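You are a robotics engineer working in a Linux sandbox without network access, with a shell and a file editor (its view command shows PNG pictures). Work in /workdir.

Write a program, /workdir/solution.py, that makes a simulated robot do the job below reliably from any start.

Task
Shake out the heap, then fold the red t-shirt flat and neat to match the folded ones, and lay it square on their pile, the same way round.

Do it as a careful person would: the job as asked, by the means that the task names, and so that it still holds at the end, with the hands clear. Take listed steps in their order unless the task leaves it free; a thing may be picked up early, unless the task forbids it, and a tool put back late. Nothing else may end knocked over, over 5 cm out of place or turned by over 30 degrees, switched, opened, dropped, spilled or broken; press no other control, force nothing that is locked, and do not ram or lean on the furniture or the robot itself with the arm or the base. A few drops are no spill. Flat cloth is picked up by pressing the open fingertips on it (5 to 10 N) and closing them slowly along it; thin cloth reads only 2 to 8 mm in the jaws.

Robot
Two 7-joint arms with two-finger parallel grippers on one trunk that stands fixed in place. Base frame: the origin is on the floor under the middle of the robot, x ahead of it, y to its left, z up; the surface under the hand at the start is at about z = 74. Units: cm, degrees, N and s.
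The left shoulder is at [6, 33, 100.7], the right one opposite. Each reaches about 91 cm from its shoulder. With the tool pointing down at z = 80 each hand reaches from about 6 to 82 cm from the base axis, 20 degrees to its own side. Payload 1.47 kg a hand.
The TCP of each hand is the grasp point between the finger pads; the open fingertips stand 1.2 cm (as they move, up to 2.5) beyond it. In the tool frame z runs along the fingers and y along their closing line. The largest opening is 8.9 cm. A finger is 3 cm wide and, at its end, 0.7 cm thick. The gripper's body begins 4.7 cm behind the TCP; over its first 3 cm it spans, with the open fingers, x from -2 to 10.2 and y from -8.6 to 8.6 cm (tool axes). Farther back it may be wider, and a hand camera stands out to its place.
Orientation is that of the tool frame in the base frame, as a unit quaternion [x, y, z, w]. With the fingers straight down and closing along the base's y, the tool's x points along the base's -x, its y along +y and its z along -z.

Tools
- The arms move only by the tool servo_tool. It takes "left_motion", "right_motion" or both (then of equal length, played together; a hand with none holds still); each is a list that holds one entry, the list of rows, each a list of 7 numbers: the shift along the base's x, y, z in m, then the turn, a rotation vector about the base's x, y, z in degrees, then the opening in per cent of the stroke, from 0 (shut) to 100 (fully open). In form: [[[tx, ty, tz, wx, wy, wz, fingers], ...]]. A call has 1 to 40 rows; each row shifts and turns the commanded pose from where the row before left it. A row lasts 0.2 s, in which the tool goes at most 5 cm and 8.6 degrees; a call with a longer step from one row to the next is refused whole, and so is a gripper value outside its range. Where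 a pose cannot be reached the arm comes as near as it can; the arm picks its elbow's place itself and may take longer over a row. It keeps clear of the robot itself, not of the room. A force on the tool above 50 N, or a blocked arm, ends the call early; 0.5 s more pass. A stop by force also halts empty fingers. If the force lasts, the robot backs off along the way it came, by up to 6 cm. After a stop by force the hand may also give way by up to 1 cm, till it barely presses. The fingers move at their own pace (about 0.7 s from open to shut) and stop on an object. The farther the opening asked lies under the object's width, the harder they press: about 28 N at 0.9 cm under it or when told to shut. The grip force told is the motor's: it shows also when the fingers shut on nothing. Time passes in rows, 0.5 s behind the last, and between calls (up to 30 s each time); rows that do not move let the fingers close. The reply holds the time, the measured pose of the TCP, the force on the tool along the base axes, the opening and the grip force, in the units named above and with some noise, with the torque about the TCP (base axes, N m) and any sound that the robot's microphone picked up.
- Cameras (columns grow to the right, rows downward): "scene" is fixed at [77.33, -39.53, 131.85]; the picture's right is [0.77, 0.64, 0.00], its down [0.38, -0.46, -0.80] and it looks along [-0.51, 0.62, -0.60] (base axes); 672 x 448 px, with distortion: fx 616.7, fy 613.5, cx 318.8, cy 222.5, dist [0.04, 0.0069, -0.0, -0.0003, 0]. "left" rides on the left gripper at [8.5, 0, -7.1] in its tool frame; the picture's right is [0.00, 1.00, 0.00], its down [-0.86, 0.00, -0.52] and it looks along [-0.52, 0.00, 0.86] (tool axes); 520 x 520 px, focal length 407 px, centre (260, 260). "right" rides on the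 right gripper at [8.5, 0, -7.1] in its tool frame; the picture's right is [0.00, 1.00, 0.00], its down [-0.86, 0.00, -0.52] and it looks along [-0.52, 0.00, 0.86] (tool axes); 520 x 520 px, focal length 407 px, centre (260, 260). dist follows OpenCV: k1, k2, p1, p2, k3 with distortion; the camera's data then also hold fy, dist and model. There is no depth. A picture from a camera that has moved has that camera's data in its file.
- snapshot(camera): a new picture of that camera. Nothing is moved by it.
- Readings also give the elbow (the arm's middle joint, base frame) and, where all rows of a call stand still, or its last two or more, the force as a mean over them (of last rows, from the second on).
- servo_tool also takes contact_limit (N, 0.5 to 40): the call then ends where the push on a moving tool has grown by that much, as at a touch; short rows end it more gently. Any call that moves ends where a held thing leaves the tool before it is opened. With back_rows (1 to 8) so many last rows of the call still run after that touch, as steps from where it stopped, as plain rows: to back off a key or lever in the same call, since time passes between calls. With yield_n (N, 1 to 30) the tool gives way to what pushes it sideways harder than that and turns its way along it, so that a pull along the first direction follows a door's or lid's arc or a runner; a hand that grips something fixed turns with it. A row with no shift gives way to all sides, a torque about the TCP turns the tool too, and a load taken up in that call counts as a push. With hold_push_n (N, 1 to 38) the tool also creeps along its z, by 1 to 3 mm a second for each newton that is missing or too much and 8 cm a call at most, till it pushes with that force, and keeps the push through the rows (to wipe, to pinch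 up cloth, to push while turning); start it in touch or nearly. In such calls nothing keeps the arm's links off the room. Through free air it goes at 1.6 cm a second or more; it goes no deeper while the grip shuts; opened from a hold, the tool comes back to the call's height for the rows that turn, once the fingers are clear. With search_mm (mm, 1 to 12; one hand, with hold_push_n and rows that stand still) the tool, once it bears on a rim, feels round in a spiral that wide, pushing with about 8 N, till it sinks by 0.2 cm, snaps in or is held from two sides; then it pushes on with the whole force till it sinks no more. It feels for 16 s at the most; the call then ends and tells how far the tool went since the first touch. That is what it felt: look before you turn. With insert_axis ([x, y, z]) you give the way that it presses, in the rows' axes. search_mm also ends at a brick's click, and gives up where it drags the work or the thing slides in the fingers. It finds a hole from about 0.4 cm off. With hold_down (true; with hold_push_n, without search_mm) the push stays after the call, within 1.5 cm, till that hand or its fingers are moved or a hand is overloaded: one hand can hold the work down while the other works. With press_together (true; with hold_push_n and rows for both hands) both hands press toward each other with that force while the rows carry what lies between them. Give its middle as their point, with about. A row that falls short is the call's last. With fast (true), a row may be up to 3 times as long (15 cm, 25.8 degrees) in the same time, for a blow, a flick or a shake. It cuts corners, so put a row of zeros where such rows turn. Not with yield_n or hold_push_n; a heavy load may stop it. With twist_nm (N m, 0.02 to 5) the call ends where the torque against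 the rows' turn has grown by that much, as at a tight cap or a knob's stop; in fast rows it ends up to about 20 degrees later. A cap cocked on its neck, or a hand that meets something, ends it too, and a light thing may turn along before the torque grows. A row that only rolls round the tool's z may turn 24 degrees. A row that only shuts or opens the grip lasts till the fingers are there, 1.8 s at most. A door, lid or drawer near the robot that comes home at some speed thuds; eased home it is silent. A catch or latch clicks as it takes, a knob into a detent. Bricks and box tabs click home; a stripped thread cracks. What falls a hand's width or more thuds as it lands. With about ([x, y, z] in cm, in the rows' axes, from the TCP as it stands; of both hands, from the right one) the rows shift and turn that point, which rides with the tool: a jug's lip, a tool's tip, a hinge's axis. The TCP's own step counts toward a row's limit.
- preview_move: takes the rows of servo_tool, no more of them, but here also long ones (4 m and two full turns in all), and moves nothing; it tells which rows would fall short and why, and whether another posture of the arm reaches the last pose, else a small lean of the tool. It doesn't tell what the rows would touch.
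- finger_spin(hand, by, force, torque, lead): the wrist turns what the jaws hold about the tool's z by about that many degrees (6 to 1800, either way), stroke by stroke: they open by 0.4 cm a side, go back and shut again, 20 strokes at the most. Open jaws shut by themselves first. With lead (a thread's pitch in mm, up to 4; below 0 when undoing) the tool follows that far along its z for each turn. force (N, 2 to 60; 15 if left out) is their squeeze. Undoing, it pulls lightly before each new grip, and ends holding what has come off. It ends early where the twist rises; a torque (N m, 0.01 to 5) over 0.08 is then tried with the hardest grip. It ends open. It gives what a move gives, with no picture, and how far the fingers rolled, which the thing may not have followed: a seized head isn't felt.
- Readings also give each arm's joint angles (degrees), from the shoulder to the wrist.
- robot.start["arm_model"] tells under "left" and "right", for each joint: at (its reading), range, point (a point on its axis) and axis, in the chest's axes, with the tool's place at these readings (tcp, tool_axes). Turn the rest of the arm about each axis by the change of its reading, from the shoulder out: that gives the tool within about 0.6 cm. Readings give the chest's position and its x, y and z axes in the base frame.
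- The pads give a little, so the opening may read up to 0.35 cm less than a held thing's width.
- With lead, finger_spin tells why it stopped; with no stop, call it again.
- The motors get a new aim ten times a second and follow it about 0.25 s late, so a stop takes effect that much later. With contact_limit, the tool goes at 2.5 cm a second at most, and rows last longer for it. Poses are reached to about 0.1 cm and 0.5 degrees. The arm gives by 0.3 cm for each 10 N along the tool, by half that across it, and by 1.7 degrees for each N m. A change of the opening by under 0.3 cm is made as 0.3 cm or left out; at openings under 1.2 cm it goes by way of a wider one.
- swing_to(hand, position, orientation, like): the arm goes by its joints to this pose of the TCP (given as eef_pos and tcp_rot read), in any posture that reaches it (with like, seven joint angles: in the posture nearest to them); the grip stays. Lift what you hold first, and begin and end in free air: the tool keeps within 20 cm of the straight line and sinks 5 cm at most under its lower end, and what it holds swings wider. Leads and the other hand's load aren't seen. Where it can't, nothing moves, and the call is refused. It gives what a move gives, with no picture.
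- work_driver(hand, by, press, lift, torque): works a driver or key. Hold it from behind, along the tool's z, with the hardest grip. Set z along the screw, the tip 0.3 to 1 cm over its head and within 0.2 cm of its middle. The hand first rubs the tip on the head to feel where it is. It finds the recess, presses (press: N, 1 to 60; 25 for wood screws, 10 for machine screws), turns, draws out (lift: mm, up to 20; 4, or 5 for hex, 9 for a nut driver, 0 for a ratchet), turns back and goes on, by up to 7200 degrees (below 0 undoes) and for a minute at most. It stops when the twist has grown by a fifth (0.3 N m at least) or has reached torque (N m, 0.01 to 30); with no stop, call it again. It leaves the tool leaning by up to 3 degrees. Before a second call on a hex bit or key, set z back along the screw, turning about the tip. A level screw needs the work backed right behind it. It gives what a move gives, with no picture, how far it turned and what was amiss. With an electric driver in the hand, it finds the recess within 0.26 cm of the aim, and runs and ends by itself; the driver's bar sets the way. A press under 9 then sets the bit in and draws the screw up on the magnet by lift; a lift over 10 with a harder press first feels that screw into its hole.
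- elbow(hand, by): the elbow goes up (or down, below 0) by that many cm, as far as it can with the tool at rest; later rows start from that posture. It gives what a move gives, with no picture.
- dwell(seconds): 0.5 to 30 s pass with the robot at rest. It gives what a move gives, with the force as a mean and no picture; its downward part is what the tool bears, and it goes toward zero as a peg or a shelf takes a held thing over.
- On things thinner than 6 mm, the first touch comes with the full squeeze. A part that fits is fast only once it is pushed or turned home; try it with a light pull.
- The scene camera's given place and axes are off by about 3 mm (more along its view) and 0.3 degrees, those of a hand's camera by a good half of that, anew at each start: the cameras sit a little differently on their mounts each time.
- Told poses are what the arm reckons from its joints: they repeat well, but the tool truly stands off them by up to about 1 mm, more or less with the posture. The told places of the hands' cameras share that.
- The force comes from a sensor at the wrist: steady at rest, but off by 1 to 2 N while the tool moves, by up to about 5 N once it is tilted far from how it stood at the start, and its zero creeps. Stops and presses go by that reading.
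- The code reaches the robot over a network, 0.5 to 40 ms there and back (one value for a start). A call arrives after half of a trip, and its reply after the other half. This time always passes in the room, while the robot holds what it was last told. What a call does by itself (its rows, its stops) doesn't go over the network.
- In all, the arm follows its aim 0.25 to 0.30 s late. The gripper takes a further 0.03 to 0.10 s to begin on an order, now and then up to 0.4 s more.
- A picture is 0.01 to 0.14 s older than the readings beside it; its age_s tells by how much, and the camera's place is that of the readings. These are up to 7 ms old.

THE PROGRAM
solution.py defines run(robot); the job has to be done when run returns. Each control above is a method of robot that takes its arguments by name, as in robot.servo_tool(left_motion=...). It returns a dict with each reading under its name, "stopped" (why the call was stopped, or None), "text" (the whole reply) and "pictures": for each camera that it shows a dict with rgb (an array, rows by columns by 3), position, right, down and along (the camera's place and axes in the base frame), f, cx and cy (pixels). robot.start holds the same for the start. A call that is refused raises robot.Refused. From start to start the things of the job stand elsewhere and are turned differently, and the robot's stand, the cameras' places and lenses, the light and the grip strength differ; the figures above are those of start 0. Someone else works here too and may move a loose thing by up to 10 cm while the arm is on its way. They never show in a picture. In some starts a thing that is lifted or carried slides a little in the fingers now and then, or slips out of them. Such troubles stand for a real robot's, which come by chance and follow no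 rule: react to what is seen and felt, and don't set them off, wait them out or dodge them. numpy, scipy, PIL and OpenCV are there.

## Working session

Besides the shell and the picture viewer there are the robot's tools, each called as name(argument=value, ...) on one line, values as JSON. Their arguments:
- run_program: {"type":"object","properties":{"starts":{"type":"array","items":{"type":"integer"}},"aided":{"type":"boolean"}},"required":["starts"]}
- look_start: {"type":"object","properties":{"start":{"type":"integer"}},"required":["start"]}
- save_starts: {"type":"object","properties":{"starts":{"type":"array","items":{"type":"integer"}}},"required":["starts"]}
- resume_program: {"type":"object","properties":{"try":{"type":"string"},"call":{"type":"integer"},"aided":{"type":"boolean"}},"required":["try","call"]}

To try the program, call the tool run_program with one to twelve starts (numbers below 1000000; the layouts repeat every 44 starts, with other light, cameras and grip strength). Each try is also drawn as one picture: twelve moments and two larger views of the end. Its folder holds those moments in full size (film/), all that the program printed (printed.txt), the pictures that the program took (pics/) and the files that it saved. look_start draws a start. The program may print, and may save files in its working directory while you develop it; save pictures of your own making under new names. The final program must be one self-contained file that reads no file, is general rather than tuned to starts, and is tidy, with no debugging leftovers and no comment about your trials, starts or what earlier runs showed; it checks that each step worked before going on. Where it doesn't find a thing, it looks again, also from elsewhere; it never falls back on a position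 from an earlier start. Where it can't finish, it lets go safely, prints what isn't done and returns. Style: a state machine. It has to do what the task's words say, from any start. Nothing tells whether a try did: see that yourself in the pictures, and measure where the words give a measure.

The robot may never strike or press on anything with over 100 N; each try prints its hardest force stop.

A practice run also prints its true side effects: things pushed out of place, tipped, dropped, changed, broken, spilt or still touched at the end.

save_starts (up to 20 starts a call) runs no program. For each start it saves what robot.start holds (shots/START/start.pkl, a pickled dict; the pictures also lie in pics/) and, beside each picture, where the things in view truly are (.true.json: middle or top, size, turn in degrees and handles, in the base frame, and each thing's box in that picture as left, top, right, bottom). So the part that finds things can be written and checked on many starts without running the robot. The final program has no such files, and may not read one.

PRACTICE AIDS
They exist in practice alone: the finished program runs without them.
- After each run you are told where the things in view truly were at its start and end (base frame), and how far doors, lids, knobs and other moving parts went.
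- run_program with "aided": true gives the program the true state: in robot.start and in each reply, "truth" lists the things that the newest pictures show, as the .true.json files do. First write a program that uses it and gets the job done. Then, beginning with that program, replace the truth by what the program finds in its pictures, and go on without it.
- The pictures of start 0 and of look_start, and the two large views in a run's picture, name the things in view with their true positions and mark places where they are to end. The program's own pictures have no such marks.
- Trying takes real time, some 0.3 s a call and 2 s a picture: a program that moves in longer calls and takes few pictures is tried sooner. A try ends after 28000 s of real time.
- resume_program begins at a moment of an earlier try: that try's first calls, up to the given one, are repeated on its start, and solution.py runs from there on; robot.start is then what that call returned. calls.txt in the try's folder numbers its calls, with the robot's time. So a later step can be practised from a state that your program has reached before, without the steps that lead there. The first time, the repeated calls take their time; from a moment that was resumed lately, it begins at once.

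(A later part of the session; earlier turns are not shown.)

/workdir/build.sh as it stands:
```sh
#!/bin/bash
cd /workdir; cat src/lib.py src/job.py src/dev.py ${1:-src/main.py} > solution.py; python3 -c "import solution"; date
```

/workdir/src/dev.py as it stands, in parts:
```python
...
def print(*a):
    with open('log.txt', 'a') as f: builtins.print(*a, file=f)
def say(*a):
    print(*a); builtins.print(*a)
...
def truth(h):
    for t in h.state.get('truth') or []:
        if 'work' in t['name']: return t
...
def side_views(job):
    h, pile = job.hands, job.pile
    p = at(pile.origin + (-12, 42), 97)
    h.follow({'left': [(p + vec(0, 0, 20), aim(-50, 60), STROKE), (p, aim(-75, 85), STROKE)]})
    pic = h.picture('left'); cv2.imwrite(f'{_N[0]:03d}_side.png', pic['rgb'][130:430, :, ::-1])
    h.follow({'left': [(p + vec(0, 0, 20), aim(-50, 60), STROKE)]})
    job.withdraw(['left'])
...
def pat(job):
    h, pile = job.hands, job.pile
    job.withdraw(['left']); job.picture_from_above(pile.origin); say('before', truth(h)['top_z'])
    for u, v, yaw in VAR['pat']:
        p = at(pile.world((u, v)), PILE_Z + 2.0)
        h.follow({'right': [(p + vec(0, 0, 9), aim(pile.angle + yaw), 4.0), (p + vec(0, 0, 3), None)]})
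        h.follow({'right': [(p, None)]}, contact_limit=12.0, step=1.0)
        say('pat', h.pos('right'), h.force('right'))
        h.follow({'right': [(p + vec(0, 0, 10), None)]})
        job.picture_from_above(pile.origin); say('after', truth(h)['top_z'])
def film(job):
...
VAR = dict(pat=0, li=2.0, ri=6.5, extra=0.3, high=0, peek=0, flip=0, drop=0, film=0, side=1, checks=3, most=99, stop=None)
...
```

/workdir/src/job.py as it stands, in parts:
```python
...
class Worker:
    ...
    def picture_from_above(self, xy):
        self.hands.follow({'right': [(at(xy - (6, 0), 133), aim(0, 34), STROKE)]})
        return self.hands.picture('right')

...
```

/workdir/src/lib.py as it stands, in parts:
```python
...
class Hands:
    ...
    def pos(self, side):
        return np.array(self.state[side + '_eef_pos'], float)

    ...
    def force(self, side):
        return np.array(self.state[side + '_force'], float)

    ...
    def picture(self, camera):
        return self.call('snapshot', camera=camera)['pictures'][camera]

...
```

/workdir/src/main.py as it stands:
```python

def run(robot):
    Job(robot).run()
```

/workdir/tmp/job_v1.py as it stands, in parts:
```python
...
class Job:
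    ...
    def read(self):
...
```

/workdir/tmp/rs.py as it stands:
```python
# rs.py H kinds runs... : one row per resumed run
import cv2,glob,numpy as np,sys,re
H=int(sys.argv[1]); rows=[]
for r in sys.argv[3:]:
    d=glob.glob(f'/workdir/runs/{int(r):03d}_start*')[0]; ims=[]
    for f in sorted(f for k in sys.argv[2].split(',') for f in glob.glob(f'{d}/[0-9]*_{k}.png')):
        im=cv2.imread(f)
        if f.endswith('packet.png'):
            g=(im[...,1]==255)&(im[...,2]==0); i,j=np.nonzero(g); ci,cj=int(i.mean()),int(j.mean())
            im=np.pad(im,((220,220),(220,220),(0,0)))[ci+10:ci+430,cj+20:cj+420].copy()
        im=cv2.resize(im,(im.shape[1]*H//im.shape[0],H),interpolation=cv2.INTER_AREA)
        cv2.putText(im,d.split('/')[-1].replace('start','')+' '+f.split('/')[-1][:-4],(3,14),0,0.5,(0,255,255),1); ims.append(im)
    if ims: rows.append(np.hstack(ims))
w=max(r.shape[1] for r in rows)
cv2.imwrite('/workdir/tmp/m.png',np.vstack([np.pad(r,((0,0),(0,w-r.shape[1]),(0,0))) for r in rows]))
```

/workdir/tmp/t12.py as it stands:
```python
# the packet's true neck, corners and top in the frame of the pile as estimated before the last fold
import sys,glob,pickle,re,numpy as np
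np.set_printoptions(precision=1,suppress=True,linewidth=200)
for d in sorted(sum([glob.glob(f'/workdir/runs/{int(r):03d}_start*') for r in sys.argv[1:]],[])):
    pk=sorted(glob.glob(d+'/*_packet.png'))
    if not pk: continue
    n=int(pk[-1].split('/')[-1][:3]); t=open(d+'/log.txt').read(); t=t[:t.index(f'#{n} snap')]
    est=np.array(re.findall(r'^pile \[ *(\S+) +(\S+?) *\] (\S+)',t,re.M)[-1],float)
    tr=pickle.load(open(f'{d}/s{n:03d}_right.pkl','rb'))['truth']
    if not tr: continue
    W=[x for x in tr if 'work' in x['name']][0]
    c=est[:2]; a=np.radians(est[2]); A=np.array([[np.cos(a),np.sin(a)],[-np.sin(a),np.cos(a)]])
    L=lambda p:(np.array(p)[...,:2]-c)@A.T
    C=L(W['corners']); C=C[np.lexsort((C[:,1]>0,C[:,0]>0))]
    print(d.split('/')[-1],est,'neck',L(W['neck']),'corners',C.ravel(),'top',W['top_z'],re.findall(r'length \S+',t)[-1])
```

View /workdir/tmp/m.png

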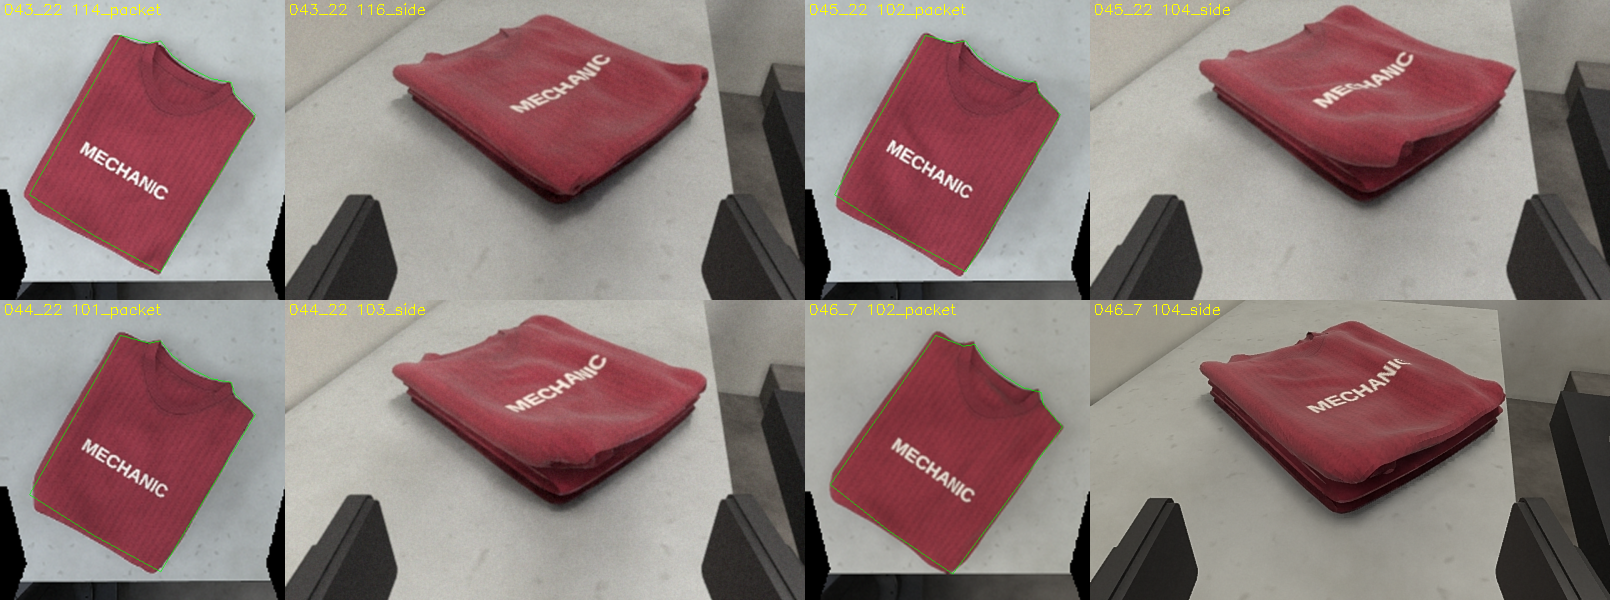

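```bash
cd /workdir && python3 - <<'E'
import pickle,glob,cv2,numpy as np
ims=[]
for f in sorted(glob.glob('runs/043_start22/s1*_right.pkl')):
    d=pickle.load(open(f,'rb')); W=[x for x in d['truth'] if 'work' in x['name']][0]
    print(f[-14:],W['corners'],W['top_z'],W['centre'])
    ims.append(cv2.resize(d['pic']['rgb'][130:470,90:430,::-1],None,fx=1.3,fy=1.3,interpolation=cv2.INTER_CUBIC))
cv2.imwrite('tmp/m.png',np.hstack(ims[:3]))
E
```

```text
s101_right.pkl [[27.9, -35.2, 80.6], [54.9, -52.5, 79.8], [69.7, -27.8, 79.4], [41.0, -12.0, 80.1]] 82.1 [47.8, -32.0, 79.1]
s106_right.pkl [[27.9, -35.2, 80.5], [54.9, -52.5, 79.8], [69.7, -27.8, 79.4], [41.3, -11.7, 79.3]] 82.1 [47.8, -31.9, 79.0]
s111_right.pkl [[27.9, -35.2, 80.6], [54.9, -52.5, 79.9], [69.7, -27.7, 79.4], [41.3, -11.6, 79.1]] 82.1 [47.8, -31.9, 79.0]
s114_right.pkl [[27.9, -35.2, 80.6], [54.9, -52.5, 79.9], [69.7, -27.7, 79.4], [41.3, -11.6, 79.1]] 82.1 [47.8, -31.9, 79.0]
```

View /workdir/tmp/m.png

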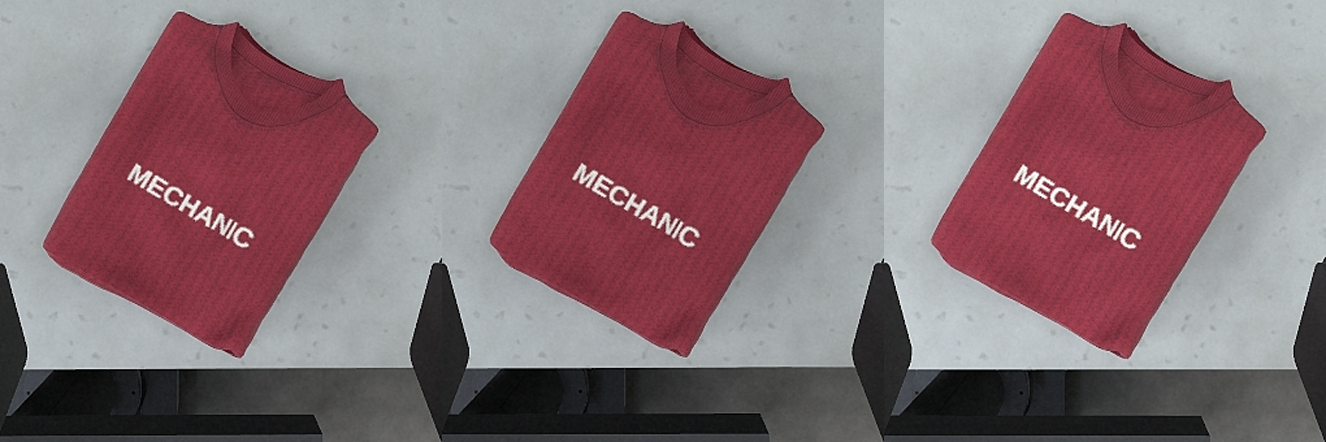

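```bash
cd /workdir && python3 - <<'E'
d=open('src/dev.py').read()
d=d.replace("say('before', truth(h)['top_z'])","say('before', truth(h)['top_z'], [c[2] for c in truth(h)['corners']])\n    if VAR['side']: side_views(job)")
d=d.replace("say('after', truth(h)['top_z'])","say('after', truth(h)['top_z'], [c[2] for c in truth(h)['corners']])")
d=d.replace("        say('pat', h.pos('right'), h.force('right'))\n","")
open('src/dev.py','w').write(d)
E
python3 tmp/mkres.py "dict(stop='return_pile',checks=1)" "[('026_start7','fold_sides',0,dict(li=3.0,pat=[(-15.5,9.5,0),(-15.5,-10,0),(11,-11,90),(11,11,90),(-3,0,0)])),('035_start22','fold_sides',0,dict(li=1.3,ri=5.5,pat=[(-15.5,9.5,0),(-14,11.5,90),(-15.5,-10,0),(11,-11,90),(11,11,90)]))]" && ./build.sh tmp/main_v.py
```

```text
47 026_start7 84
48 035_start22 83
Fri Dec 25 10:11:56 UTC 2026
```

resume_program(try="026_start7", call=84, aided=true)

```text
start 7: the program ran to its end; ended at 291 s after 54 calls; force stops 0; side effects: shirt pile was pushed out of place; picture: runs/047_start7/film.png
truly, at the start (base frame, cm): red work t-shirt middle [47.3, -8.2, 78.4], its own corners (two of the hem, then the upper outer ends) [[56.7, -7.5, 74.3], [46.3, -10.1, 74.2], [55.4, 4.3, 75.2], [54.2, -14.2, 74.1]], the middle of its top edge [36.4, -5.1, 74.4], 12% lying open; folded red t-shirt middle [51.8, -49.0, 76.9], turned -79.0 degrees; folded red t-shirt middle [53.1, -47.6, 74.9], turned -82.0 degrees
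truly, at the end (base frame, cm): red work t-shirt middle [46.4, -31.8, 79.0], its own corners (two of the hem, then the upper outer ends) [[59.6, -36.9, 78.5], [53.6, -45.0, 78.1], [52.5, -33.0, 78.5], [47.3, -38.6, 78.0]], the middle of its top edge [61.2, -41.7, 78.1], 30% lying open
H [62.8 23.4] 0 skew -0.4 length 36.0 sides [-24.6  23.6]
widths [0.7, 0.81]
before 82.8 [80.3, 80.4, 79.2, 81.5]
after 81.9 [80.3, 80.4, 79.2, 78.8]
after 81.8 [79.8, 80.4, 79.2, 78.7]
after 81.4 [79.7, 79.2, 79.2, 78.8]
after 81.4 [79.7, 79.2, 79.2, 78.7]
after 81.4 [79.8, 79.2, 79.2, 78.7]
near [-18.3 -18.6 -18.1 -18. ] far [15.2 16.6 16.9 15.1] right [-13.6 -15.1 -14.2] left [13.9 14.3 14.3] top 81.4
over 0.0 chest [-1.7  0.4] 0.6
```

resume_program(try="035_start22", call=83, aided=true)

```text
start 22: the program ran to its end; ended at 289 s after 55 calls; force stops 0; side effects: shirt pile was pushed out of place; picture: runs/048_start22/film.png
truly, at the start (base frame, cm): red work t-shirt middle [47.4, -13.2, 78.4], its own corners (two of the hem, then the upper outer ends) [[56.7, -12.5, 74.3], [46.3, -15.1, 74.2], [55.4, -0.7, 75.2], [54.2, -19.2, 74.1]], the middle of its top edge [36.4, -10.1, 74.4], 12% lying open
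truly, at the end (base frame, cm): red work t-shirt middle [48.0, -32.1, 79.0], its own corners (two of the hem, then the upper outer ends) [[61.3, -36.1, 78.5], [56.2, -44.7, 78.1], [52.7, -34.7, 78.4], [49.8, -39.3, 78.0]], the middle of its top edge [63.7, -40.8, 78.1], 29% lying open
H [63.5 22.6] 2 skew 0.1 length 36.1 sides [-23.3  24.7]
widths [0.77, 0.8]
before 83.1 [80.9, 81.5, 79.4, 82.5]
after 82.2 [80.9, 81.5, 79.4, 80.4]
after 82.2 [80.9, 81.5, 79.3, 79.4]
after 82.2 [79.6, 81.5, 79.3, 79.4]
after 81.5 [79.6, 79.5, 79.3, 79.4]
after 81.5 [79.6, 79.5, 79.2, 79.5]
near [-18.5 -18.5 -18.2 -18.3] far [15.  16.8 16.9 14.5] right [-13.4 -13.6 -14.2] left [13.4 14.4 14.4] top 81.5
over 0.0 chest [-1.9  1. ] -0.7
```

```bash
cd /workdir && python3 tmp/t12.py 47 48; python3 tmp/rs.py 330 packet,side 47 48
```

```text
047_start7 [ 47.8 -32.8 -36. ] neck [16.1  0.7] corners [-17.5 -12.8 -17.3  12.9  14.9 -13.7  14.8  14.6] top 81.4 length 36.0
048_start22 [ 49.7 -32.9 -30.5] neck [16.1  0.3] corners [-17.7 -13.3 -17.3  12.2  14.1 -14.3  15.   14.4] top 81.5 length 36.1
```

View /workdir/tmp/m.png

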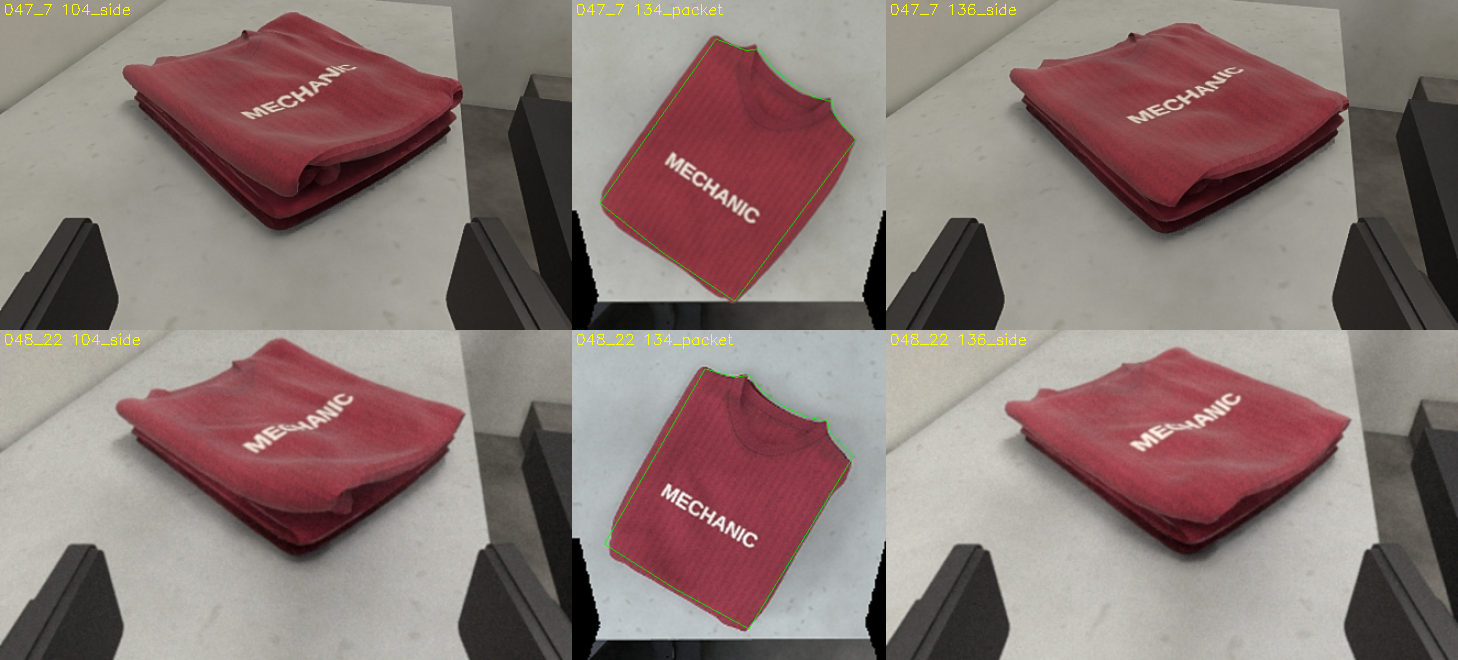

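```bash
cd /workdir && sed -i 's/aim(pile.angle + yaw), 4.0)/aim(pile.angle + yaw), 7.0)/; s/p = at(pile.world((u, v)), PILE_Z + 2.0)/p = at(pile.world((u, v)), PILE_Z + 1.5)/' src/dev.py && sed -i "s/say('after', truth(h)\['top_z'\], /say('after', u, v, truth(h)['top_z'], truth(h)['centre'][2], /; s/job.withdraw(\['left'\]); job.picture_from_above(pile.origin); say('before'/job.withdraw(['left']); job.picture_from_above(pile.origin); say('before'/" src/dev.py && python3 - <<'E'
d=open('/workdir/src/dev.py').read()
d=d.replace("        job.picture_from_above(pile.origin); say('after'","        h.picture('right'); say('after'")
d=d.replace("\n    if VAR['side']: side_views(job)\n    for u","\n    for u")
open('/workdir/src/dev.py','w').write(d)
E
P="[(-15.8,7.5,0),(-15.8,-7.5,0),(-12,11.5,90),(7,11.5,90),(7,-11.5,90),(-12,-11.5,90),(-2,-11.5,90),(-2,11.5,90),(-8,0,0),(0,0,0),(8,0,0)]"
python3 tmp/mkres.py "dict(stop='return_pile',checks=1)" "[('035_start22','fold_sides',0,dict(li=1.3,ri=5.5,pat=$P)),('026_start7','fold_sides',0,dict(li=2.0,pat=$P))]" && ./build.sh tmp/main_v.py
```

```text
49 035_start22 83
50 026_start7 84
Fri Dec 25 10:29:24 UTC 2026
```

resume_program(try="035_start22", call=83, aided=true)

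```text
start 22: the program ran to its end; ended at 296 s after 70 calls; force stops 0; side effects: shirt pile was pushed out of place; picture: runs/049_start22/film.png
truly, at the start (base frame, cm): red work t-shirt middle [47.4, -13.2, 78.4], its own corners (two of the hem, then the upper outer ends) [[56.7, -12.5, 74.3], [46.3, -15.1, 74.2], [55.4, -0.7, 75.2], [54.2, -19.2, 74.1]], the middle of its top edge [36.4, -10.1, 74.4], 12% lying open
truly, at the end (base frame, cm): red work t-shirt middle [48.0, -32.0, 79.0], its own corners (two of the hem, then the upper outer ends) [[61.3, -35.9, 78.4], [55.7, -44.8, 78.0], [52.7, -34.7, 78.4], [49.9, -39.3, 78.0]], the middle of its top edge [63.9, -40.7, 78.1], 30% lying open
H [63.5 22.6] 2 skew 0.1 length 36.1 sides [-23.3  24.7]
widths [0.77, 0.8]
before 82.7 [80.8, 81.5, 79.2, 81.2]
after -15.8 7.5 82.0 79.1 [80.8, 81.5, 79.2, 80.0]
after -15.8 -7.5 82.0 79.1 [79.5, 81.5, 79.2, 80.0]
after -12 11.5 82.0 79.1 [79.5, 81.5, 79.2, 79.8]
after 7 11.5 82.0 79.1 [79.5, 81.5, 79.1, 79.8]
after 7 -11.5 81.4 79.0 [79.6, 79.7, 79.1, 79.8]
after -12 -11.5 81.4 79.0 [79.4, 79.7, 79.1, 79.8]
after -2 -11.5 81.4 79.0 [79.5, 79.7, 79.1, 79.8]
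after -2 11.5 81.4 79.0 [79.5, 79.7, 79.1, 79.9]
after -8 0 81.5 79.0 [79.4, 79.7, 79.1, 80.0]
after 0 0 81.5 79.0 [79.5, 79.7, 79.1, 80.0]
after 8 0 81.4 79.0 [79.5, 79.8, 79.0, 80.0]
near [-18.7 -19.  -18.4 -18.2] far [15.1 16.6 17.  14.8] right [-12.9 -13.6 -13.7] left [13.6 14.5 14.6] top 81.4
over 0.0 chest [-2.   1.3] -0.6
```

resume_program(try="026_start7", call=84, aided=true)

```text
start 7: the program ran to its end; ended at 303 s after 70 calls; force stops 0; side effects: shirt pile was pushed out of place; picture: runs/050_start7/film.png
truly, at the start (base frame, cm): red work t-shirt middle [47.3, -8.2, 78.4], its own corners (two of the hem, then the upper outer ends) [[56.7, -7.5, 74.3], [46.3, -10.1, 74.2], [55.4, 4.3, 75.2], [54.2, -14.2, 74.1]], the middle of its top edge [36.4, -5.1, 74.4], 12% lying open; folded red t-shirt middle [51.8, -49.0, 76.9], turned -79.0 degrees; folded red t-shirt middle [53.1, -47.6, 74.9], turned -82.0 degrees
truly, at the end (base frame, cm): red work t-shirt middle [46.7, -32.1, 78.9], its own corners (two of the hem, then the upper outer ends) [[59.9, -37.7, 78.1], [54.2, -44.1, 78.1], [52.0, -34.7, 78.4], [48.0, -38.0, 78.0]], the middle of its top edge [60.9, -42.6, 78.1], 30% lying open
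H [62.8 23.4] 0 skew -0.5 length 36.1 sides [-24.6  23.6]
widths [0.7, 0.78]
before 81.8 [81.3, 79.6, 78.8, 80.1]
after -15.8 7.5 81.5 79.1 [81.1, 79.6, 78.8, 79.7]
after -15.8 -7.5 81.2 79.1 [79.7, 79.6, 78.8, 79.7]
after -12 11.5 81.2 79.1 [79.7, 79.6, 78.8, 79.6]
after 7 11.5 81.2 79.1 [79.7, 79.6, 78.6, 79.7]
after 7 -11.5 81.1 79.0 [79.7, 78.2, 78.6, 79.7]
after -12 -11.5 81.1 79.0 [79.5, 78.2, 78.6, 79.7]
after -2 -11.5 81.1 79.0 [79.5, 78.2, 78.6, 79.7]
after -2 11.5 81.0 79.0 [79.5, 78.2, 78.5, 79.7]
after -8 0 81.0 79.0 [79.5, 78.2, 78.6, 79.7]
after 0 0 80.9 79.0 [79.5, 78.3, 78.6, 79.7]
after 8 0 80.9 78.9 [79.5, 78.4, 78.6, 79.7]
near [-18.  -17.7 -18.  -18. ] far [15.6 17.3 17.  16. ] right [-13.3 -14.  -13.9] left [14.1 14.7 14.2] top 80.9
over 0.0 chest [-1.1 -0.4] -1.1
```

```bash
cd /workdir && python3 tmp/t12.py 49 50; python3 tmp/rs.py 330 packet,side 49 50
```

```text
049_start22 [ 49.7 -32.9 -30.5] neck [16.2  0.5] corners [-18.1 -12.8 -17.6  12.9  14.3 -13.9  14.8  14.8] top 81.4 length 36.1
050_start7 [ 47.8 -32.8 -36. ] neck [16.4 -0.2] corners [-17.8 -12.9 -17.8  12.8  15.2 -13.7  15.3  14.7] top 80.9 length 36.1
```

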